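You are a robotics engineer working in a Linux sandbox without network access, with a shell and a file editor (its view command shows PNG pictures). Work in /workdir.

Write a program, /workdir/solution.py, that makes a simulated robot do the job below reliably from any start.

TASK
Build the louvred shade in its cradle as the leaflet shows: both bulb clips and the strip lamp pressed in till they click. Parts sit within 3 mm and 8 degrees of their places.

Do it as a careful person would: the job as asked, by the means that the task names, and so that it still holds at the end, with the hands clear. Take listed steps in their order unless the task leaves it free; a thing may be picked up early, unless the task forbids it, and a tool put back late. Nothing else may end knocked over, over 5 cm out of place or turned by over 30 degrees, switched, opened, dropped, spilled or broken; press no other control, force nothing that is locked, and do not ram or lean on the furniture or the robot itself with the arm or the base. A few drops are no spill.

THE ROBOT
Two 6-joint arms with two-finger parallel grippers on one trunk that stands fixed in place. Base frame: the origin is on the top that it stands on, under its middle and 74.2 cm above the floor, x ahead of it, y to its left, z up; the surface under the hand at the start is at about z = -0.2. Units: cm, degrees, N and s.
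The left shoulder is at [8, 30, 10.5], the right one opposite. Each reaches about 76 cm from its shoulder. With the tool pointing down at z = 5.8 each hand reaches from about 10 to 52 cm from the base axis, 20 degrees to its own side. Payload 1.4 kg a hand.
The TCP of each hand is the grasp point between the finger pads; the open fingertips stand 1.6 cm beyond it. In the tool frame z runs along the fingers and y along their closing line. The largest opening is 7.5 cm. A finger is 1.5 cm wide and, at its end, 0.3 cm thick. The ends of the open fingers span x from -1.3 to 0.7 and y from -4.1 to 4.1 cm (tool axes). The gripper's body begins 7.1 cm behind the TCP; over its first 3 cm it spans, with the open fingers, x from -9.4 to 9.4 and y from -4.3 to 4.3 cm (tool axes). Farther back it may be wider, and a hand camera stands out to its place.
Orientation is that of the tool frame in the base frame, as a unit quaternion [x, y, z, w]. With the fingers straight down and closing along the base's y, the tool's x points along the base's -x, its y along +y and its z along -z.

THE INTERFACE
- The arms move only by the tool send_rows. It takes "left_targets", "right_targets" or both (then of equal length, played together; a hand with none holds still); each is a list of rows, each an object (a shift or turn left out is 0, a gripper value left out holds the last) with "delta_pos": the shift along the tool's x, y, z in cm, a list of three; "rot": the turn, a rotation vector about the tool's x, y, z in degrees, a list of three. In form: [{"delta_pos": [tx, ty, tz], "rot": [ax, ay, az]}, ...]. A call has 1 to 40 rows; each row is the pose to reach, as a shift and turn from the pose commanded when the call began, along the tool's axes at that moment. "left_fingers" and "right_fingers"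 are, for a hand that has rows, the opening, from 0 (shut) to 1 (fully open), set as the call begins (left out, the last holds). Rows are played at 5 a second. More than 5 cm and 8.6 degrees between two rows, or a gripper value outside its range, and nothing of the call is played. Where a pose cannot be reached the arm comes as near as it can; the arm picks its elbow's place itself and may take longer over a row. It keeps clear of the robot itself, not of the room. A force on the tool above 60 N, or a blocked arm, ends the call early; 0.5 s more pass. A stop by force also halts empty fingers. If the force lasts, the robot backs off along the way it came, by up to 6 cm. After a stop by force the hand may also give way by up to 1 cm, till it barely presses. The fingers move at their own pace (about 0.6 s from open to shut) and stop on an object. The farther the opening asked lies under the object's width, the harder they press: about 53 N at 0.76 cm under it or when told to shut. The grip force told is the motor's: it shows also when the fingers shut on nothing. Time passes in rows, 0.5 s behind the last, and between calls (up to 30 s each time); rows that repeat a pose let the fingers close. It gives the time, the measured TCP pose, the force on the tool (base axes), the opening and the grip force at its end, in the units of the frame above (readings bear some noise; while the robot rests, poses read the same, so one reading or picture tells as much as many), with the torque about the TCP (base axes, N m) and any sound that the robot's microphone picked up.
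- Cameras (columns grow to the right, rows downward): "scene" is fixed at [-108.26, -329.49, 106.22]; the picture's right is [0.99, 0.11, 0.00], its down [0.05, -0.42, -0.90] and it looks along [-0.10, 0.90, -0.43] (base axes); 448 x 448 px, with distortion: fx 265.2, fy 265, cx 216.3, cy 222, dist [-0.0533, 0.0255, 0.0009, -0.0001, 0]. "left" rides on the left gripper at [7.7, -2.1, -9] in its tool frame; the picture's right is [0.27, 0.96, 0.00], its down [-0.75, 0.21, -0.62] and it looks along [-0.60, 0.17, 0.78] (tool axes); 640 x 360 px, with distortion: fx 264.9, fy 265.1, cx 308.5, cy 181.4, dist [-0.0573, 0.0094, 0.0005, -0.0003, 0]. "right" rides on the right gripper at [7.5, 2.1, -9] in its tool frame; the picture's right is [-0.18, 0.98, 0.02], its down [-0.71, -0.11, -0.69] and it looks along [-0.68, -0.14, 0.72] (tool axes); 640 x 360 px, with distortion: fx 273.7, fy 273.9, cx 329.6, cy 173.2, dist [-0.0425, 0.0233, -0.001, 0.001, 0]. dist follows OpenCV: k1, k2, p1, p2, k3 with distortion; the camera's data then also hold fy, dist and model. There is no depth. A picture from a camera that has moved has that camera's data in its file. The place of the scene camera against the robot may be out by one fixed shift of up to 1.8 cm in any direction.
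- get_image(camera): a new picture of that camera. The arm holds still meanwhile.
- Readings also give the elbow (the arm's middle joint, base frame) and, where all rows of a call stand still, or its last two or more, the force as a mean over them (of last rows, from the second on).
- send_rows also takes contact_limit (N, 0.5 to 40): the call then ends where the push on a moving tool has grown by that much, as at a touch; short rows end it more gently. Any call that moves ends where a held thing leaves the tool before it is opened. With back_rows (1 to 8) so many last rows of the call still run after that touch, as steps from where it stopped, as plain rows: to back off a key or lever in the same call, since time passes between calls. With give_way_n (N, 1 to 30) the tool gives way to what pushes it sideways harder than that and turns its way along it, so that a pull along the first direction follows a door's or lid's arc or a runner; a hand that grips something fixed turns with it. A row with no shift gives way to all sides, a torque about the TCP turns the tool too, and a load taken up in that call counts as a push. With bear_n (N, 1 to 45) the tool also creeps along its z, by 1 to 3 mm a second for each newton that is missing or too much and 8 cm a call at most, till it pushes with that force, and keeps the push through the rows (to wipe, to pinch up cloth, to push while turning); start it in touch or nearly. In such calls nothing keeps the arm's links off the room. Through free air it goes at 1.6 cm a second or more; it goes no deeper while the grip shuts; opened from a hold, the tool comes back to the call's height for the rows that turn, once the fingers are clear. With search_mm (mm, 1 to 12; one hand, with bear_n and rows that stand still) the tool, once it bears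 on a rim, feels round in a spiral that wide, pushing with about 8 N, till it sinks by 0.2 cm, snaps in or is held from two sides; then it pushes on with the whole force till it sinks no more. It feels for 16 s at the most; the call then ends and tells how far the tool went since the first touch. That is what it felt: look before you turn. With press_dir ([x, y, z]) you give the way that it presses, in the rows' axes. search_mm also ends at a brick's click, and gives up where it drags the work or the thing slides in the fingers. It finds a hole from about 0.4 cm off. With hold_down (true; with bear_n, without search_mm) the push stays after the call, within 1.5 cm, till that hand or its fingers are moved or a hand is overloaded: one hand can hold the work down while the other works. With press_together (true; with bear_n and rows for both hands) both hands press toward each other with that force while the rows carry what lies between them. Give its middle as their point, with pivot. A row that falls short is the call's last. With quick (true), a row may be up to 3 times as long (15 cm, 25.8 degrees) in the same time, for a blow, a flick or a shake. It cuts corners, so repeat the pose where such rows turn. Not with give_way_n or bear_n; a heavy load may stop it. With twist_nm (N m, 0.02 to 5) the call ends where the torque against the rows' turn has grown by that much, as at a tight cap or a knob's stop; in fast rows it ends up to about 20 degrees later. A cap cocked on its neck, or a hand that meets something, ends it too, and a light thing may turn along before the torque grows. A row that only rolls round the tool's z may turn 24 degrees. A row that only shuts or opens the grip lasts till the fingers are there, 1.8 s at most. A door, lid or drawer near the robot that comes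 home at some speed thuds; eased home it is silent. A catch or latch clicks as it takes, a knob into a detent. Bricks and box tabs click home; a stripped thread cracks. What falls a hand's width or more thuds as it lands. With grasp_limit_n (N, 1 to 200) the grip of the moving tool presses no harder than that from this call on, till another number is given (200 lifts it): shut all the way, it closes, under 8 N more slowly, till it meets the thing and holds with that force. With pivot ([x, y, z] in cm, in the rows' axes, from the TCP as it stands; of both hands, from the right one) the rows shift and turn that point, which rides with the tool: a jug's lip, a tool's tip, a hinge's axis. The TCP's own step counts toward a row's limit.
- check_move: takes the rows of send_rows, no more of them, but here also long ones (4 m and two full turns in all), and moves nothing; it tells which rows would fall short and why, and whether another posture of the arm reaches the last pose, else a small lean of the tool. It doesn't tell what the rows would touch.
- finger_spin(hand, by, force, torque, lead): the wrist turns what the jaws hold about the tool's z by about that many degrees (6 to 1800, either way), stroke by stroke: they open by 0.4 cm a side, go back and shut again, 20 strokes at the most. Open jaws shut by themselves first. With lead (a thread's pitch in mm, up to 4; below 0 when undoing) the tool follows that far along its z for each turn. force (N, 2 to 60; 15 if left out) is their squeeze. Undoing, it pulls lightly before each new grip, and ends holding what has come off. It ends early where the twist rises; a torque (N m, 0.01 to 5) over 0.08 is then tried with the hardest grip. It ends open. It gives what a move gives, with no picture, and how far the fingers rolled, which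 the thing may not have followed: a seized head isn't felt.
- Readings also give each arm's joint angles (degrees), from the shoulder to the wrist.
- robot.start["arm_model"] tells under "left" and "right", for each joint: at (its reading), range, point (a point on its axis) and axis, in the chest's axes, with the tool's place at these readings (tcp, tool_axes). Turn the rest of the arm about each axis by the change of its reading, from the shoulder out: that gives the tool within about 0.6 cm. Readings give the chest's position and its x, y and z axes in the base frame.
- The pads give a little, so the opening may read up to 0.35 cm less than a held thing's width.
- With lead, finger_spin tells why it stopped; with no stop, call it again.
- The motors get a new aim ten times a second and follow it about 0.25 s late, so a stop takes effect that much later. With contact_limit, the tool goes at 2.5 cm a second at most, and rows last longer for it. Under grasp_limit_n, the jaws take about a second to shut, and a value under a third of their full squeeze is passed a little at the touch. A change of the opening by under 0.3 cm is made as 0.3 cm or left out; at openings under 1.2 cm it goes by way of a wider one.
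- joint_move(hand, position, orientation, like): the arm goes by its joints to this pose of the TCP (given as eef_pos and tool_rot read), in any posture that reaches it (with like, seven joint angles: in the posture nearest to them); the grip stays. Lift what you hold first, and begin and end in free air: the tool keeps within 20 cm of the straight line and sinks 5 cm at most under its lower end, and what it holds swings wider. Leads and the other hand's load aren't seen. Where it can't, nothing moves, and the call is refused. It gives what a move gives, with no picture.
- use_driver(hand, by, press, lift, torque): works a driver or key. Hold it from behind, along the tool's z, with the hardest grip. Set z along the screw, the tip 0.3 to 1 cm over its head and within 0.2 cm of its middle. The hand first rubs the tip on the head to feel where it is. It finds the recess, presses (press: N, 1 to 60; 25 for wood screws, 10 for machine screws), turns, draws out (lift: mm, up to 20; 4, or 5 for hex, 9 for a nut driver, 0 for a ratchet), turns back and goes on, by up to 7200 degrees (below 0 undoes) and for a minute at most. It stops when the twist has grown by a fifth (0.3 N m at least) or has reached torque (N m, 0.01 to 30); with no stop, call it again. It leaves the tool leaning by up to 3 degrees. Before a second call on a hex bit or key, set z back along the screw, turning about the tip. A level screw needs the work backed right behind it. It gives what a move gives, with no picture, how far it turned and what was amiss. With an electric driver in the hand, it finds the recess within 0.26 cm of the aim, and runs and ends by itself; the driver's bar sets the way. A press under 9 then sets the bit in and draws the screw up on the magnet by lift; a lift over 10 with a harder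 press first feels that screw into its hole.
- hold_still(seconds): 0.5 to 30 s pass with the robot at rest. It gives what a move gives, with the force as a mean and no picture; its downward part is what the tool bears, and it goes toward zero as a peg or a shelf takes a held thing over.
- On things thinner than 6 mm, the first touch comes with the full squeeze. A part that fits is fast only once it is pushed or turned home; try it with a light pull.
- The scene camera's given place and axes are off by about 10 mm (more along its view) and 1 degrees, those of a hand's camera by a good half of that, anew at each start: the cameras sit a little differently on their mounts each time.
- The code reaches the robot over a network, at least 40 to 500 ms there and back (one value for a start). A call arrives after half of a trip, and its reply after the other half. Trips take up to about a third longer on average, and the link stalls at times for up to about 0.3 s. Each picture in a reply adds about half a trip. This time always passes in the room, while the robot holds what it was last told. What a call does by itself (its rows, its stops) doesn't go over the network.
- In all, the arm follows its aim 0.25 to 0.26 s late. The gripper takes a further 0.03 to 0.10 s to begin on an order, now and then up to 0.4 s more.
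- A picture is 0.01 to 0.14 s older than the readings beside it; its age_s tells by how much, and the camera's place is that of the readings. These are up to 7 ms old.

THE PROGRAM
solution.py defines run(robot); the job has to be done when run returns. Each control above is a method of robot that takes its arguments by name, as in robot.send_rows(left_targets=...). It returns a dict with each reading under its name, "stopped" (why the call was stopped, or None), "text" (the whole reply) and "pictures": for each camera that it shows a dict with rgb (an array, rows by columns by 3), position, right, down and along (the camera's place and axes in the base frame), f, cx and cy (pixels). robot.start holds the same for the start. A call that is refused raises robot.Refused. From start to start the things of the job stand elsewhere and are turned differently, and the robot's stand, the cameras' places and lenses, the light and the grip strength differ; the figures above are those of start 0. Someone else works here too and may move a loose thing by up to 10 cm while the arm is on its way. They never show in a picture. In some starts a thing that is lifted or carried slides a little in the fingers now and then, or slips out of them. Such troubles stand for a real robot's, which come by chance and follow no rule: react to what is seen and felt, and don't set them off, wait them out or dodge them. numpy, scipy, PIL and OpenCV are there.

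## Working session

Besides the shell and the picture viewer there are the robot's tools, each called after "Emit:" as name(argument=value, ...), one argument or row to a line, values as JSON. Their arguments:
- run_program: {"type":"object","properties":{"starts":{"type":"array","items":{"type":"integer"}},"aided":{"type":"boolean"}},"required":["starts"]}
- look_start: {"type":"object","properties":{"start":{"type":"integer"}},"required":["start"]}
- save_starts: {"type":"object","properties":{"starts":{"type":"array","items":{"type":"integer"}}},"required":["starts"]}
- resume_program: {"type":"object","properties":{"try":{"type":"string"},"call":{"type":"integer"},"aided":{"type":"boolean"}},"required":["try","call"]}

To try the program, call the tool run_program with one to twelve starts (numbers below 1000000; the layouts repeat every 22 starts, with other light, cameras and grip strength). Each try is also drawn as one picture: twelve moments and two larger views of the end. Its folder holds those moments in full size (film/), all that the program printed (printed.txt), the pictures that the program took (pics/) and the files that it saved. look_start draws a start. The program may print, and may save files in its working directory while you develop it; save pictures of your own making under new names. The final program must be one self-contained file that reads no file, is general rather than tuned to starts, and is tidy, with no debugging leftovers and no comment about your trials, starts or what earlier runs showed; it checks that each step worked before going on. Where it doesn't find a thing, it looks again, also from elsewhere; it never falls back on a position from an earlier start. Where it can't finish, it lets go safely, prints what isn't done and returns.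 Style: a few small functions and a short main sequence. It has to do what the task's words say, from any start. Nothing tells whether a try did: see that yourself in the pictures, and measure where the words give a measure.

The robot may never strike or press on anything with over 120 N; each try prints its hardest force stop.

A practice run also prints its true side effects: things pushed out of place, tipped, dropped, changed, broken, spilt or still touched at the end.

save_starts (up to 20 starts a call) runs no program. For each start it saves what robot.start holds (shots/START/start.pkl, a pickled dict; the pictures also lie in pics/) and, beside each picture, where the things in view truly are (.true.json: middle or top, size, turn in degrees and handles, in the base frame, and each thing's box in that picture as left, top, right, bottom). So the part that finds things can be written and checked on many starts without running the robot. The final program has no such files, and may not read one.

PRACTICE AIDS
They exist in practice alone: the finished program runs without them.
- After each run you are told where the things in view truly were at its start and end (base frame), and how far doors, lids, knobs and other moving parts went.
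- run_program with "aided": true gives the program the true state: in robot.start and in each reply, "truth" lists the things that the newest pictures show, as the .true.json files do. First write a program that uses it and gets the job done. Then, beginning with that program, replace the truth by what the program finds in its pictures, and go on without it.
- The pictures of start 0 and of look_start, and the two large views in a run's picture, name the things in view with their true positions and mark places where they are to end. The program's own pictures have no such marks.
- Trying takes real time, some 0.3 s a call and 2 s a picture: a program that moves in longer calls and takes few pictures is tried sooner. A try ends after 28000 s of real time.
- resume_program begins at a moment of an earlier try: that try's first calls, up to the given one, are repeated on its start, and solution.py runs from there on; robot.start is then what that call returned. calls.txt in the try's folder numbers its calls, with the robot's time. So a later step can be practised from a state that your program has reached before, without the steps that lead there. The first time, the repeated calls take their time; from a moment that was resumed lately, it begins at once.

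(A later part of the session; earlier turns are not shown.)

```bash
cd /workdir; ls; wc -l src/*.py; cat src/a_geom.py src/b_shapes.py src/c_parts.py
```

```text
dev
pics
runs
shots
solution.py
src
start0
   83 src/a_geom.py
  124 src/b_shapes.py
  104 src/c_parts.py
   72 src/d_kin.py
   60 src/e_view.py
  260 src/f_world.py
  153 src/g_arm.py
   74 src/h_calib.py
  194 src/i_find.py
  106 src/j_move.py
   90 src/k_plan.py
  342 src/l_job.py
   10 src/m_main.py
 1672 total
"""Builds the louvred lampshade: trough, reflector, two clips, lamp, two cheeks, six louvres.

The arms calibrate themselves from overlapping hand-camera pictures. Solid models of the parts are
fitted to the edges in the pictures, and one filter keeps arms, cameras and parts consistent.
Units: cm, degrees, N.
"""
import collections
import contextlib
import itertools
import re

import cv2
import numpy as np
from scipy.spatial import ConvexHull
from scipy.spatial.transform import Rotation


class Trouble(Exception):
    """A step did not work."""


# ---------------------------------------------------------------- poses

def pose(p=(0, 0, 0), R=None):
    T = np.eye(4)
    T[:3, 3] = p
    if R is not None:
        T[:3, :3] = R
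    return T


def shift(x=0., y=0., z=0.):
    return pose((x, y, z))


def twist(v):
    """The pose made of the shift v[:3] and the rotation vector v[3:]."""
    return pose(v[:3], cv2.Rodrigues(np.radians(v[3:]))[0])


def untwist(T):
    return np.r_[T[:3, 3], Rotation.from_matrix(T[:3, :3]).as_rotvec(degrees=True)]


def turn(axis, angle):
    i, j = {'x': (1, 2), 'y': (2, 0), 'z': (0, 1)}[axis]
    c, s = np.cos(np.radians(angle)), np.sin(np.radians(angle))
    T = np.eye(4)
    T[i, i], T[i, j], T[j, i], T[j, j] = c, -s, s, c
    return T


def inv(T):
    return pose(-T[:3, :3].T @ T[:3, 3], T[:3, :3].T)


def apply(T, points):
    return points @ T[:3, :3].T + T[:3, 3]


def apply_each(poses, points):
    return points @ poses[:, :3, :3].swapaxes(1, 2) + poses[:, None, :3, 3]


def scaled(T, scale):
    return pose(T[:3, 3] * scale, T[:3, :3])


def norm(v):
    return np.sqrt(np.sum(np.square(v), -1))


def unit(v):
    return v / (norm(v)[..., None] + 1e-12)


def cross(a, b):
    return a[..., [1, 2, 0]] * b[..., [2, 0, 1]] - a[..., [2, 0, 1]] * b[..., [1, 2, 0]]


DOWN = turn('y', 180)


# ---------------------------------------------------------------- solid models

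def hull(vertices):
    """Face planes of a convex solid, and its edges as (start, end, normal, normal)."""
    h = ConvexHull(vertices)
    planes = h.equations[np.unique(h.equations.round(4) + 0., axis=0, return_index=True)[1]]
    edges = []
    for i, k in itertools.product(range(len(h.simplices)), range(3)):
        j = h.neighbors[i, k]
        if i < j and h.equations[i, :3] @ h.equations[j, :3] < 0.995:
            a, b = np.delete(h.simplices[i], k)
            edges.append((h.points[a], h.points[b], h.equations[i, :3], h.equations[j, :3]))
    return planes, edges


def along(a, b, step):
    n = max(1, round(norm(b - a) / step))
    return a + (b - a) * ((np.arange(n) + 0.5) / n)[:, None]


class Shape:
    """A union of convex solids, with points strung along the edges that a camera can see.

    rings are flat outlines on upward faces; plain solids hide and obstruct but show no edges.
    """

    def __init__(self, solids, rings=(), plain=(), step=0.15):
        self.solids = [np.array(s, float) for s in (*solids, *plain)]
        hulls = [hull(s) for s in self.solids]
        self.planes = np.vstack([p for p, _ in hulls]).astype(np.float32)
        self.first = np.cumsum([0] + [len(p) for p, _ in hulls[:-1]])
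        self.corners = np.vstack(self.solids)
        self.low, self.high = self.corners.min(0), self.corners.max(0)
        self.middle, self.radius, self.step = (self.low + self.high) / 2, norm(self.high - self.low) / 2, step
        self.bounds = box(*zip(self.low, self.high))
        rows, skin = [np.zeros((0, 12))], [self.corners]
        for i, (_, edges) in enumerate(hulls):
            for a, b, n1, n2 in edges:
                skin.append(along(a, b, max(0.6, norm(b - a) / 35)))
                if i < len(solids):
                    p = along(a, b, step)
                    p = p[np.delete(self.distances(p), i, 1).min(1, initial=1) > 0.02]
                    rows.append(np.c_[p, np.tile(np.r_[unit(b - a), n1, n2], (len(p), 1))])
        for ring in rings:
            tangent = unit(np.roll(ring, 1, 0) - np.roll(ring, -1, 0))
            rows.append(np.c_[ring, tangent, np.tile([0, 0, 1, 0, 0, 0], (len(ring), 1))])
        self.points, self.tangents, self.n1, self.n2 = np.split(np.vstack(rows), 4, 1)
        self.sharp = np.sum(self.n1 * self.n2, 1) < 0.6
        skin = np.vstack(skin)
        self.skin = skin[np.unique(np.round(skin / 0.4), axis=0, return_index=True)[1]]

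    def heights(self, points):
        return points.astype(np.float32) @ self.planes[:, :3].T + self.planes[:, 3]

    def distances(self, points):
        """How far each point lies outside each solid (negative: inside)."""
        return np.maximum.reduceat(self.heights(points), self.first, axis=1)

    def clearance(self, points, reach):
        near = points[np.all((points > self.low - reach) & (points < self.high + reach), 1)]
        return min(reach, self.distances(near).min()) if len(near) else reach

    def beyond(self, clouds):
        """For each cloud of points, a distance that it keeps at the least."""
        return np.maximum.reduceat(self.heights(clouds).min(1), self.first, axis=1).min(1)

    def hides(self, eye, points, margin):
        """Which of the points lie behind the shape, grown by margin, as seen from eye."""
        ends = (np.array([self.low - 0.2, self.high + 0.2]) - eye)[:, None] / (points - eye + 1e-9)
        hit = np.maximum(ends.min(0).max(1), 0) < np.minimum(ends.max(0).min(1), 1)
        if hit.any():
            a, b = self.heights(eye[None]) - margin, self.heights(points[hit]) - margin
            t = a / (a - b + np.float32(1e-12))
            enter = np.maximum.reduceat(np.where(a >= b, t, 0), self.first, axis=1)
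            leave = np.minimum.reduceat(np.where(a < b, t, 1), self.first, axis=1)
            hit[hit] = (enter < leave).any(1)
        return hit

    def facing(self, eye):
        """Indices of the edge points on outlines and on sharp edges turned towards eye."""
        f1, f2 = (np.sum((eye - self.points) * n, 1) > 0 for n in (self.n1, self.n2))
        return np.nonzero((f1 != f2) | (f1 & self.sharp))[0]


def apart(a, poses, b, reach):
    """Distances, up to reach, of shape a at each of the poses from shape b."""
    gaps, middles = np.full(len(poses), float(reach)), apply_each(poses, a.middle[None])[:, 0]
    near = np.nonzero(norm(middles - np.clip(middles, b.low, b.high)) < 1.1 * a.radius + reach)[0]
    if len(near):
        for i in near[b.beyond(apply_each(poses[near], a.bounds)) < reach]:
            gaps[i] = min(b.clearance(apply(poses[i], a.skin), reach),
                          a.clearance(apply(np.linalg.inv(poses[i]), b.skin), reach))
    return gaps


def box(xs, ys, zs):
    return np.array(list(itertools.product(xs, ys, zs)), float)


def slab(xs, outline):
    """An outline in the y-z plane, extruded along x."""
    return np.array([(x, y, z) for x in xs for y, z in outline], float)


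def circle(x, y, z, r, n=12):
    a = np.arange(n) * 2 * np.pi / n
    return np.c_[x + r * np.cos(a), y + r * np.sin(a), np.full(n, z)]


def rod(*sections):
    """A round solid along x, from (x, radius) pairs."""
    return np.vstack([circle(0, 0, x, r, 20)[:, ::-1] for x, r in sections])


def mirrored(axes, *solids):
    signs = itertools.product(*[(1, -1) if a in axes else (1,) for a in 'xyz'])
    return [s * sign for sign in signs for s in solids]


def lying(shape, T):
    """The shape turned by T, with its middle over the origin and its lowest point on the table."""
    return shift(*-apply(T, shape.middle)[:2], -apply(T, shape.corners)[:, 2].min()) @ T


# ---------------------------------------------------------------- the kit at scale 1, and the robot's body

PIN_X, CHEEK_X, LOUVRE_XS = 11.0, 13.11, (1.6, 4.8, 8.0)
RIM, SLOT_FLOOR, PIN_TOP = 5.58, 4.37, 1.52


def trough_shape():
    arc = [(np.sin(a), np.cos(a)) for a in np.radians(np.arange(0, 91, 18))]
    bend = [slab((-14, 14), [(1.85 + r * s, 2.35 - r * c) for s, c in pair for r in (2.35, 2.05)])
            for pair in zip(arc, arc[1:])]
    wall = (3.9, 4.2)
    teeth = [box(xs, wall, (SLOT_FLOOR, RIM))
             for xs in ((-1.435, 1.435), (1.765, 4.635), (4.965, 7.835), (8.165, 12.645), (13.575, 14))]
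    pin = np.vstack([circle(PIN_X, 0, z, r) for z, r in ((0.3, 0.29), (1.2, 0.29), (PIN_TOP, 0.17))])
    return Shape([box((-14, 14), (-1.85, 1.85), (0, 0.3)), *mirrored('xy', *teeth[1:]), *mirrored('x', pin),
                  *mirrored('y', *bend, box((-14, 14), wall, (2.35, SLOT_FLOOR)), teeth[0])])


def cradle_shape():
    post = slab((7.42, 9.59), [(4.31, 1.03), (5.59, 1.03), (5.59, 4.47), (4.59, 4.47), (4.31, 3.93)])
    stop = slab((-2.38, 2.38), [(14.12, 1.03), (15.2, 1.03), (15.2, 3.07), (14.4, 3.07), (14.12, 2.52)])
    return Shape([box((-15.2, 15.2), (-5.59, 5.59), (0, 1.03)), *mirrored('xy', post),
                  *mirrored('x', stop[:, [1, 0, 2]])],
                 [circle(x, y, 1.03, 0.315) for x in (-12.52, 0, 12.52) for y in (-4.6, 4.6)])


def plate(thickness, *halves):
    """An upright plate made of the given half outlines and their mirror images."""
    return Shape([np.vstack(mirrored('y', slab((-thickness / 2, thickness / 2), half))) for half in halves])


def finger_shape(direction):
    cuts = [box(xs, ys, [z]) * [1, direction, 1] for z, xs, ys in (
        (1.35, (-0.58, 0.59), (-0.05, 0.28)), (-1.27, (-2.98, 0.6), (0.09, 0.75)),
        (-4.95, (-6.35, 0.6), (0.3, 2.29)), (-5, (-8.8, 0.6), (0.4, 2.3)), (-7.1, (-9.2, 0.6), (0.4, 2.5)))]
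    return Shape([np.vstack(cuts[:2]), np.vstack(cuts[1:3])], plain=[np.vstack(cuts[2:])])


def pinches(point, axis, width, depth, tilts, cost=0):
    """Grips that close along an axis of a part, with the fingertips reaching depth beyond the point."""
    upright = {'x': turn('z', 90), 'y': np.eye(4), 'z': turn('z', 90) @ turn('x', 90)}[axis]
    return [Grip(pose(point) @ upright @ turn('y', 180 + tilt) @ turn('z', flip) @ shift(z=depth - FINGER_TIP),
                 width, cost + (abs(tilt) if len(tilts) < 12 else 0) / 3) for tilt in tilts for flip in (0, 180)]


Grip = collections.namedtuple('Grip', 'pose width cost')


class Kind:
    """A sort of thing: its shape and colour, how it may lie, how it is gripped, and turns that leave it the same."""

    def __init__(self, name, shape, warmth=(), lightness=(0, 9), rests=(), grips=(), rolls=(0,)):
        self.name, self.shape, self.warmth, self.lightness, self.grips = name, shape, warmth, lightness, grips
        self.rests = [lying(shape, T) for T in (np.eye(4), *rests)]
        self.twins = [turn('z', yaw) @ turn('x', roll) for yaw in (0, 180) for roll in rolls]


FINGER_TIP = 1.4
LEANING, ALL_ROUND = range(-40, 41, 10), range(-180, 180, 10)
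NEUTRAL, WARM = (-0.09, 0.1), (0.05, 1)

TROUGH = Kind('trough', trough_shape(), WARM,
              grips=[g for y in (-4.05, 4.05) for g in pinches((0, y, RIM - 1), 'y', 0.3, 1.4, LEANING)])
REFLECTOR = Kind('reflector', Shape(
    [box((-12.4, 12.4), (-1.6, 1.6), (0, 0.1)),
     *mirrored('y', slab((-9.5, 9.5), [(1.6, 0), (2.49, 1.26), (2.39, 1.32), (1.53, 0.1)]))],
    mirrored('x', circle(PIN_X, 0, 0.1, 0.35))), NEUTRAL, (1.2, 9),
    grips=[g._replace(cost=g.cost + 3 * abs(x * np.sign(g.pose[0, 0]) - 6))
           for x in (-6, 0, 6) for g in pinches((x, 0, 1.26), 'y', 4.98, 0.55, LEANING)])
CLIP = Kind('clip', Shape(
    [box((-0.88, 0.88), (-1.38, 1.38), (0, 1.32)), *mirrored('y', box((-0.88, 0.88), (0.7, 1.38), (1.32, 2.87)))],
    step=0.1), NEUTRAL, (0.1, 2.2), [turn('y', 90), turn('x', 90), turn('x', 180)],
    pinches((0, 0, 1.6), 'y', 2.76, 0.45, ALL_ROUND, 5) + pinches((0, 0, 1.6), 'y', 2.76, 0.7, (-10, 0, 10))
    + pinches((0, 0, 0.8), 'x', 1.76, 0.45, ALL_ROUND, 25)
    + [g for y in (-0.9, 0.9) for g in pinches((0, y, 1.43), 'z', 2.87, 0.45, ALL_ROUND, 30)])
LAMP = Kind('lamp', Shape([rod((-9.8, 0.8), (-9.43, 1.25), (9.43, 1.25), (9.8, 0.8)),
                           *mirrored('x', rod((9.8, 0.6), (11.57, 0.6)))]), NEUTRAL, (1.2, 9),
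            [turn('y', 4), turn('y', 8)],
            [Grip(turn('x', roll) @ g.pose, g.width, g.cost + abs(roll) / 8)
             for roll in LEANING for g in pinches((0, 0, 0), 'y', 2.5, 0.9, LEANING)], range(-50, 51, 10))
LAMP.rests.append(shift(z=2.2))
CHEEK = Kind('cheek', plate(0.78, [(4.68, 4.02), (4.68, 5.92), (4.05, 6.55)],
                            [(1.87, 0), (2.82, 0.25), (3.52, 0.95), (3.77, 1.9), (3.77, 4.02)]), WARM,
             rests=[turn('y', 90)], grips=pinches((0, 0, 5.55), 'x', 0.78, 1.1, LEANING))
LOUVRE = Kind('louvre', plate(0.2, [(4.68, 0.42), (4.68, 2.58), (4.4, 2.86)], [(3.63, 0), (3.83, 0.42)]), (0.15, 1),
              rests=[turn('y', 90)], grips=pinches((0, 0, 1.9), 'x', 0.2, 1, LEANING))
CRADLE = Kind('cradle', cradle_shape(), WARM)
RACK = Kind('rack', Shape([box((-12, 12), (-4, 4), (0, 0.4)), *mirrored('y', box((-12, 12), (2.5, 3.5), (0.4, 1.6)))]))
RACK_SLOTS = {CHEEK: (-10.5, 10.5), LOUVRE: (-7.5, -4.5, -1.5, 1.5, 4.5, 7.5)}
FULL_RACK = Kind('rack', Shape(RACK.shape.solids + [solid + [x, 0, 0.41] for kind, xs in RACK_SLOTS.items()
                                                    for x in xs for solid in kind.shape.solids]), WARM)
PACKET = Kind('packet', Shape([box((-5, 5), (-2.4, 2.4), (0, 2.8))]), (-1, -0.13), rests=[turn('x', 90), turn('y', 90)])
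# Things to keep off: the slope of the leaflet's easel, a side wall, the camera mast with the arms' feet, a parked arm.
EASEL = Kind('easel', Shape([], plain=[slab((-90, 90), [(0.3, 0), (19, 26), (60, 0)]), box((-90, 90), (19, 60), (0, 90))]))
WALL = Kind('wall', Shape([], plain=[box((0, 40), (-90, 90), (0, 90))]))
FEET = Kind('feet', Shape([], plain=[box((-9, 5), (-6, 6), (0, 9)), box((-9, 3), (-4, 4), (9, 70)),
                                     *mirrored('y', box((2, 10.5), (19, 41), (0, 1)), box((0, 11), (25, 35), (1, 15)))]))
IDLE_ARM = Shape([], plain=[box((-16, 30), (-10, 10), (0, 45))])
HAND = {1: finger_shape(1), -1: finger_shape(-1),
        0: Shape([], plain=[box((-9.4, 0.6), (-5, 5), (-8.8, -6.3)), box((-8.5, -1.5), (-3, 3), (-20, -8.8))])}
WRIST_MOTOR = Shape([], plain=[box((-9.7, 3.5), (-3.5, 3.5), (-3.5, 10.8))])
CAMERA = Shape([], plain=[box((-1.4, 1.4), (-1.4, 1.4), (-2.4, 0.6))])
```

```bash
cd /workdir; cat src/d_kin.py src/e_view.py src/f_world.py
```

```text
# ---------------------------------------------------------------- kinematics

UPPER_ARM, FOREARM, WRIST, CRANK = 26.4, 25.224, 7.4, 13.76
TOOL = np.array([4.4, 0, 16.63])
LINKS = [((0, 0, 0), 'z', 0), ((2, 0, 0), 'y', 0), ((0, 0, UPPER_ARM), 'y', -CRANK),
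         ((0, 0, FOREARM), 'y', CRANK), ((0, 0, WRIST), 'x', 0), ((0, 0, 0), 'z', 0)]
MASSES = np.array([0, 1.4, 1.0, 0.45, 0.4, 0.7])
MASS_CENTRES = np.array([0, 13, 12, 6, 1, 7.])
LOWEST = np.array([-148, -88, 24, -88, -88, -118.])
HIGHEST = np.array([148, 118, 175, 88, 88, 118.])
STIFFNESS = np.radians([80, 80, 80, 10, 10, 10])    # N m per degree


class Chain:
    """The joints of one arm, with the same sense of turning for both arms."""

    def __init__(self, side):
        self.side = side
        self.sign = 1 if side == 'right' else -1
        self.base = np.array([6, -30 * self.sign, 10.5])

    def links(self, q):
        frames, T = [], pose(self.base)
        for (offset, axis, bias), angle in zip(LINKS, q):
            step = turn(axis, angle + bias)
            step[:3, 3] = offset
            T = T @ step
            frames.append(T)
        return np.array(frames)

    def tool(self, q):
        return self.links(q)[-1] @ pose(TOOL)

    def screws(self, q, about=np.zeros(3)):
        """Per joint, the shift of the point `about` and the turn that one degree gives (6 x 6)."""
        frames = self.links(q)
        axes = frames[range(6), :3, ['xyz'.index(axis) for _, axis, _ in LINKS]]
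        return np.c_[np.radians(cross(axes, about - frames[:, :3, 3])), axes].T

    def weight(self, q):
        """The torque of the arm's own weight on each joint (N m)."""
        frames = self.links(q)
        force = np.outer(MASSES, [0, 0, -9.81])
        centre = frames[:, :3, 3] + frames[:, :3, 2] * MASS_CENTRES[:, None]
        wrench = np.cumsum(np.c_[np.degrees(force), cross(centre, force)][::-1], 0)[::-1]
        return np.sum(wrench * self.screws(q).T, 1) / 100

    def solve(self, T):
        """Joint angles for tool poses (... x 4 x 4); the elbow is straight where they are out of reach."""
        R = T[..., :3, :3]
        w = T[..., :3, 3] - R @ TOOL - self.base
        heading = np.arctan2(w[..., 1], w[..., 0])
        c, s = np.cos(heading)[..., None], np.sin(heading)[..., None]
        ahead, aside = c * R[..., 0, :] + s * R[..., 1, :], c * R[..., 1, :] - s * R[..., 0, :]
        pitch = np.arctan2(ahead[..., 2], R[..., 2, 2]) % (2 * np.pi)
        r, z = norm(w[..., :2]) - 2 - WRIST * np.sin(pitch), w[..., 2] - WRIST * np.cos(pitch)
        stretch = (r * r + z * z - UPPER_ARM ** 2 - FOREARM ** 2) / (2 * UPPER_ARM * FOREARM)
        elbow = np.arccos(np.clip(stretch, -1, 1))
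        shoulder = np.arctan2(r, z) - np.arctan2(FOREARM * np.sin(elbow), UPPER_ARM + FOREARM * np.cos(elbow))
        q = [heading, shoulder, elbow, pitch - shoulder - elbow, -np.arcsin(np.clip(aside[..., 2], -1, 1)),
             np.arctan2(aside[..., 0], aside[..., 1])]
        return np.degrees(np.stack(q, -1)) + [0, 0, CRANK, -CRANK, 0, 0]

    def read(self, reply):
        """Joint angles from a reply, sharpened by its finer reading of the tool's position."""
        j = reply[self.side + '_joint angles']
        q = np.array([self.sign * j[0], j[1], j[3], j[4], self.sign * (j[5] - 90), self.sign * j[6]])
        p = self.tool(q)[:3, 3]
        J = np.radians(self.screws(q, p)[:3])
        return q + J.T @ np.linalg.solve(J @ J.T + 0.03 * np.eye(3), reply[self.side + '_eef_pos'] - p)


# ---------------------------------------------------------------- pictures

OPPONENT = np.float32([[0.33, 0.34, 0.33], [0.9, -0.9, 0], [0.35, 0.35, -0.7]])


def sample(image, uv):
    uv = uv.astype(np.float32)
    out = cv2.remap(image, uv.reshape(len(uv), -1, 2), None, cv2.INTER_LINEAR)
    return out.reshape(uv.shape[:-1] + image.shape[2:])


class View:
    """One picture of a hand camera, with the state of both arms when it was taken."""

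    def __init__(self, side, picture, postures, white=1):
        self.side, self.postures = side, postures
        self.rgb = np.asarray(picture['rgb'], np.uint8)
        self.grey = white * np.percentile(self.rgb[::4, ::4].mean(2), 50)
        self.focal = np.array([picture['f'], picture.get('fy', picture['f'])])
        self.centre = np.array([picture['cx'], picture['cy']])
        self.lens = np.array(picture.get('dist', [0] * 5), float)
        self.size = np.array(self.rgb.shape[1::-1])
        self.wobble, self.edges = np.zeros(12), None
        colour = cv2.GaussianBlur(cv2.transform(self.rgb.astype(np.float32), 32 * OPPONENT), (0, 0), 0.7)
        self.colour = colour.astype(np.int16)
        self.grain = np.percentile(norm(cv2.Sobel(colour, -1, 1, 0, scale=1 / 8)[::3, ::3]), 40) + 5

    def pixels(self, points):
        """Where points, given in the camera's axes, show in the picture."""
        xy = np.clip(points[..., :2] / np.maximum(points[..., 2:], 0.01), -1.8, 1.8)
        k1, k2, p1, p2, _ = self.lens
        r2 = np.minimum(np.sum(xy * xy, -1, keepdims=True), 3)
        bend = 1 + k1 * r2 + k2 * r2 * r2 + 2 * (xy @ [p2, p1])[..., None]
        return (xy * bend + r2 * [p2, p1]) * self.focal + self.centre

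    def shows(self, points):
        uv = self.pixels(points)
        return (points[..., 2] > 2) & np.all((uv > 3) & (uv < self.size - 4), -1)

    def rays(self, uv):
        xy = cv2.undistortPoints(((uv - self.centre) / self.focal)[:, None], np.eye(3), self.lens)
        return unit(np.c_[xy[:, 0], np.ones(len(uv))])

    def edges_near(self, uv, normal, reach):
        """Offsets (px) and clearness (0 to 1) of the picture's edges along each point's normal."""
        tangent = normal[:, ::-1] * [1, -1]
        steps = np.arange(-reach - 2, reach + 3)
        grid = (uv[:, None, None] + steps[:, None, None] * normal[:, None, None]
                + np.array([-1.5, 0, 1.5])[:, None] * tangent[:, None, None])
        before, on, after = np.moveaxis(sample(self.colour, grid).astype(np.float32), 2, 0)
        profile = before + on + after
        across, lengthwise = norm(profile[:, 2:] - profile[:, :-2]) / 6, norm(after - before)[:, 2:-2] / 3
        left, mid, right = across[:, :-2], across[:, 1:-1], across[:, 2:]
        strength = np.maximum(mid - 1.3 * lengthwise, 0) * ((mid > left) & (mid >= right))
        offset = steps[2:-2] + np.clip(0.5 * (right - left) / (2 * mid - left - right + 1e-6), -0.5, 0.5)
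        clear = strength ** 2 / (strength ** 2 + (3 * self.grain) ** 2)
        best = np.argsort(-clear, 1)[:, :2 + reach // 2]
        return np.take_along_axis(offset, best, 1), np.take_along_axis(clear, best, 1)


# ---------------------------------------------------------------- the estimate of arms and things

SIDES = ('left', 'right')
# Errors of an arm: joint offsets, sag per N m, gear play, shift of its base, camera mount, finger gap.
OFFSET, SAG, PLAY, BASE, MOUNT, GAP = (slice(*s) for s in ((0, 6), (6, 12), (12, 18), (18, 21), (21, 27), (27, 28)))
ARM_MEAN = np.r_[[0] * 6, [0.04] * 3, [0.25] * 3, [0.13] * 6, [0] * 9, -0.12]
ARM_SPREAD = np.r_[[1.5] * 3, [3] * 3, [0.03] * 3, [0.15] * 3, [0.08] * 6, [0.2] * 3, 0.5, 0.5, 1, [0.5] * 3, 0.03]
WOBBLE = np.tile([0.04, 0.04, 0.04, 0.08, 0.08, 0.08], 2)    # joint error of a single picture


def spin_matrix(T):
    """How shifts and turns (degrees) along the axes of T move a body, about the origin (6 x 6)."""
    R = T[:3, :3]
    return np.block([[R, np.radians(cross(T[:3, 3], R.T).T)], [np.zeros((3, 3)), np.radians(R)]])


class Body:
    """A thing whose pose is kept relative to its parent: another body, a hand's side, or None."""

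    def __init__(self, kind, index):
        self.kind, self.shape, self.index = kind, kind and kind.shape, index
        self.parent = self.home = self.size = None


class Jaw:
    """A finger, or with no direction the body of the gripper."""

    def __init__(self, side, direction, shape):
        self.side, self.direction, self.shape, self.size = side, direction, shape, 1


class World:
    """Mean and covariance of the arms' errors, the kit's scale and the poses of the bodies.

    Poses are in the table's frame, on which the robot's stand sits a little high or askew.
    """

    def __init__(self):
        self.chains = {side: Chain(side) for side in SIDES}
        self.mounts, self.postures, self.known, self.bodies = {}, {}, {}, []
        self.x = np.r_[1, ARM_MEAN, ARM_MEAN]
        self.P = np.diag(np.r_[0.05, ARM_SPREAD, ARM_SPREAD] ** 2)
        self.errors = {side: 1 + len(ARM_MEAN) * i + np.arange(len(ARM_MEAN)) for i, side in enumerate(SIDES)}
        self.jaws = {side: [Jaw(side, d, shape) for d, shape in HAND.items()] for side in SIDES}
        self.stand = self.add(None)
        self.put(self.stand, None, shift(z=0.4), [0.001, 0.001, 0.6, 0.5, 0.5, 0.001])

    def add(self, kind):
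        self.bodies.append(Body(kind, len(self.x) + np.arange(6)))
        self.x = np.pad(self.x, (0, 6))
        self.P = np.pad(self.P, (0, 6))
        self.P[-6:, -6:] = np.eye(6)
        self.known = {}
        return self.bodies[-1]

    def put(self, body, parent, T, spread, frame=None):
        """Takes the body to be at T, riding on parent, give or take spread."""
        body.parent, body.home = parent, inv(self.pose(parent)) @ T
        self.x[body.index], self.known = 0, {}
        self.P[body.index, :] = self.P[:, body.index] = 0
        self.loosen(body, spread, frame)

    def loosen(self, body, spread, frame=None):
        """Adds doubt about a body's pose: shifts and turns along the frame, by default a level one at its middle."""
        frame = pose(self.middle(body)) if frame is None else frame
        root = np.linalg.solve(spin_matrix(self.pose(body)), spin_matrix(frame)) * spread
        self.P[np.ix_(body.index, body.index)] += root @ root.T

    def middle(self, body):
        return apply(self.pose(body), body.shape.middle * self.size(body) if body.shape else np.zeros(3))

    def save(self):
        return self.x.copy(), self.P.copy(), [(b.parent, b.home, b.size) for b in self.bodies]

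    def restore(self, saved):
        self.x, self.P, self.known = saved[0].copy(), saved[1].copy(), {}
        for body, state in zip(self.bodies, saved[2]):
            body.parent, body.home, body.size = state

    def note(self, postures):
        self.postures, self.known = postures, {}

    @property
    def scale(self):
        return self.x[0]

    def size(self, thing):
        return thing.size or self.scale

    def sized_pose(self, thing):
        return self.pose(thing) * np.r_[[self.size(thing)] * 3, 1]

    def located(self):
        return [b for b in self.bodies if b.shape and b.home is not None]

    def solids(self):
        return self.located() + sum(self.jaws.values(), [])

    def misreading(self, side, load):
        """True joint angles minus their readings."""
        e = self.x[self.errors[side]]
        return e[OFFSET] + e[SAG] * load + e[PLAY] * np.tanh(load / 0.2)

    def base(self, side):
        return self.pose(self.stand) @ pose(self.x[self.errors[side][BASE]])

    def mount(self, side):
        return self.mounts[side] @ twist(self.x[self.errors[side][MOUNT]])

    def pose(self, thing, view=None):
        """Pose of a body, a jaw, a side's tool or a view's camera: now, or when the view was taken."""
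        return self.linearised(thing, view)[0]

    def linearised(self, thing, view):
        """Pose of a thing, and its motion per unit of the state and of the view's wobble."""
        if (thing, view) not in self.known:
            self.known[thing, view] = self.derive(thing, view)
        T, J = self.known[thing, view]
        return T, J.copy()

    def derive(self, thing, view):
        postures = view.postures if view else self.postures
        if thing is None:
            return np.eye(4), np.zeros((6, len(self.x) + 12))
        if isinstance(thing, Body):
            T, J = self.linearised(thing.parent, view)
            T = T @ thing.home @ pose(self.x[thing.index[:3]])
            J[:, thing.index] = spin_matrix(T)
            return T @ twist(self.x[thing.index] * [0, 0, 0, 1, 1, 1]), J
        if isinstance(thing, View):
            T, J = self.linearised(thing.side, thing)
            T = T @ self.mount(thing.side)
            J[:, self.errors[thing.side][MOUNT]] = spin_matrix(T)
            return T, J
        if isinstance(thing, Jaw):
            T, J = self.linearised(thing.side, view)
            i = self.errors[thing.side][GAP][0]
            J[:3, i] = T[:3, 1] * thing.direction / 2
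            return T @ shift(y=thing.direction * (postures[thing.side][2] + self.x[i]) / 2), J
        (q, load, _), index, own = postures[thing], self.errors[thing], 6 * SIDES.index(thing) + np.arange(6)
        q = q + self.misreading(thing, load) + (view.wobble[own] if view else 0)
        base, J = self.base(thing), self.linearised(self.stand, None)[1]
        S = spin_matrix(base) @ self.chains[thing].screws(q)
        J[:, index[OFFSET]] = J[:, len(self.x) + own] = S
        J[:, index[SAG]], J[:, index[PLAY]], J[:3, index[BASE]] = S * load, S * np.tanh(load / 0.2), base[:3, :3]
        return base @ self.chains[thing].tool(q), J

    def in_sight(self, view, points, own=None, solids=None):
        """Which of the points are in the picture and not hidden."""
        C = self.pose(view)
        seen = view.shows(apply(inv(C), points))
        for thing in self.solids() if solids is None else solids:
            if seen.any():
                back, size = inv(self.pose(thing, view)), self.size(thing)
                margin = 0.06 if isinstance(thing, Jaw) and thing is not own else -0.02
                seen[seen] = ~thing.shape.hides(apply(back, C[:3, 3]) / size, apply(back, points[seen]) / size, margin)
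        return seen

    def adjust(self, views, measure, blurs):
        """Moves the estimate to agree with the views. measure(blur) gives the evidence for one round."""
        n, prior, certainty = len(self.x), self.x.copy(), np.linalg.inv(self.P)
        columns = {v: np.r_[:n, n + 12 * i:n + 12 * i + 12] for i, v in enumerate(views)}
        for blur in blurs:
            evidence = measure(blur)
            for fade in (1, 0.8, 0.6):
                H = np.diag(np.r_[np.zeros(n), np.tile(WOBBLE ** -2, len(views))])
                H[:n, :n] = certainty
                g = H @ np.concatenate([prior - self.x] + [-v.wobble for v in views])
                for item in evidence:
                    rows, misses, motions = item.equations(self, blur * fade)
                    A = np.zeros((rows.shape[1], len(H)))
                    for view, motion in motions:
                        A[:, columns[view]] += motion
                    used = np.nonzero(A.any(0))[0]
                    A = A[:, used]
                    H[np.ix_(used, used)] += A.T @ (rows.T @ rows) @ A
                    g[used] += A.T @ (rows.T @ misses)
                step = np.linalg.solve(H, g)
                self.x, self.known = self.x + step[:n], {}
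                for view in views:
                    view.wobble = view.wobble + step[columns[view][n:]]
        self.P = np.linalg.inv(H)[:n, :n]

    def fit(self, views, things, blurs=(4, 2, 1.2)):
        def measure(blur):
            outlines = [Outline(self, v, t, int(2.5 * blur) + 1) for v in views for t in things]
            return [o for o in outlines if len(o.points) > 5]
        self.adjust(views, measure, blurs)

    def adopt(self, view):
        """Makes the joint errors found in a fresh view those of the arm."""
        own, index = 6 * SIDES.index(view.side) + np.arange(6), self.errors[view.side][OFFSET]
        self.x[index] += view.wobble[own]
        self.P[index, index] += WOBBLE[own] ** 2
        view.wobble, self.known = np.zeros(12), {}

    def support(self, views, thing):
        """How well the pictures bear out the thing's edges (0 by chance, 1 at best)."""
        marks = np.concatenate([Outline(self, v, thing, 6).marks() for v in views])
        return marks.sum() / (len(marks) + 10)


class Outline:
    """Evidence: the visible edge points of a thing in one view, and the picture's edges near them."""

    def __init__(self, world, view, thing, reach):
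        self.view, self.thing = view, thing
        shape, size = thing.shape, world.size(thing)
        T = world.pose(thing, view)
        M = inv(world.pose(view)) @ T
        i = shape.facing(inv(M)[:3, 3] / size)
        uv = view.pixels(apply(M, shape.points[i] * size))
        run = view.pixels(apply(M, (shape.points[i] + shape.tangents[i] * shape.step) * size)) - uv
        keep = np.diff(np.cumsum(np.minimum(norm(run) / 3, 1)).astype(int), prepend=0) > 0
        keep[keep] = world.in_sight(view, apply(T, shape.points[i[keep]] * size), thing)
        self.points, self.uv, self.normal = shape.points[i[keep]], uv[keep], unit(run[keep])[:, ::-1] * [1, -1]
        self.offset = self.clear = np.zeros((0, 1))
        if keep.any():
            self.offset, self.clear = view.edges_near(self.uv, self.normal, reach)

    def marks(self):
        hit = np.max(self.clear * np.exp(-0.5 * self.offset ** 2), 1)
        return hit - 0.2 * (self.clear.sum(1) - hit)

    def equations(self, world, blur):
        (C, camera_motion), (T, motion) = world.linearised(self.view, None), world.linearised(self.thing, self.view)
        arm = self.points @ T[:3, :3].T
        points = arm * world.size(self.thing) + T[:3, 3]
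        local = apply(inv(C), points)
        miss = self.offset - np.sum((self.view.pixels(local) - self.uv) * self.normal, 1)[:, None]
        odds = self.clear * np.exp(-0.5 * (miss / blur) ** 2)
        total = odds.sum(1) + 1e-9
        trust = total / (total + 0.25)
        weight = np.sqrt(trust / (1.5 + trust.sum() / 100)) / max(0.6 * blur, 0.6)
        slope = self.normal * self.view.focal / local[:, 2:]
        slope = np.c_[slope, -np.sum(slope * local[:, :2], 1) / local[:, 2]] @ C[:3, :3].T
        rows = np.c_[slope, cross(points, slope), np.sum(slope * arm, 1)]
        growth = np.eye(1, motion.shape[1]) * (self.thing.size is None)
        return (rows * weight[:, None], np.sum(odds * miss, 1) / total * weight,
                [(self.view, np.vstack([motion - camera_motion, growth]))])


class Overlap:
    """Evidence: rays of two views that point at the same spots, and so have to meet."""

    def __init__(self, views, rays):
        self.views, self.rays = views, rays

    def equations(self, world, blur):
        (A, motion_a), (B, motion_b) = (world.linearised(v, None) for v in self.views)
        a, b, t = self.rays[0] @ A[:3, :3].T, self.rays[1] @ B[:3, :3].T, A[:3, 3] - B[:3, 3]
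        per_pixel = np.hypot(norm(cross(a, t)), norm(cross(b, t))) / self.views[0].focal[0]
        n = cross(a, b)
        miss = n @ t / per_pixel
        n -= np.outer(n @ t, t) / (t @ t)
        weight = 1 / (1 + (miss / blur) ** 2) / max(blur, 0.6)
        rows = np.c_[n, cross(a, cross(b, t)) + cross(A[:3, 3], n)] * (weight / per_pixel)[:, None]
        return rows, -miss * weight, list(zip(self.views, (motion_a, -motion_b)))
```

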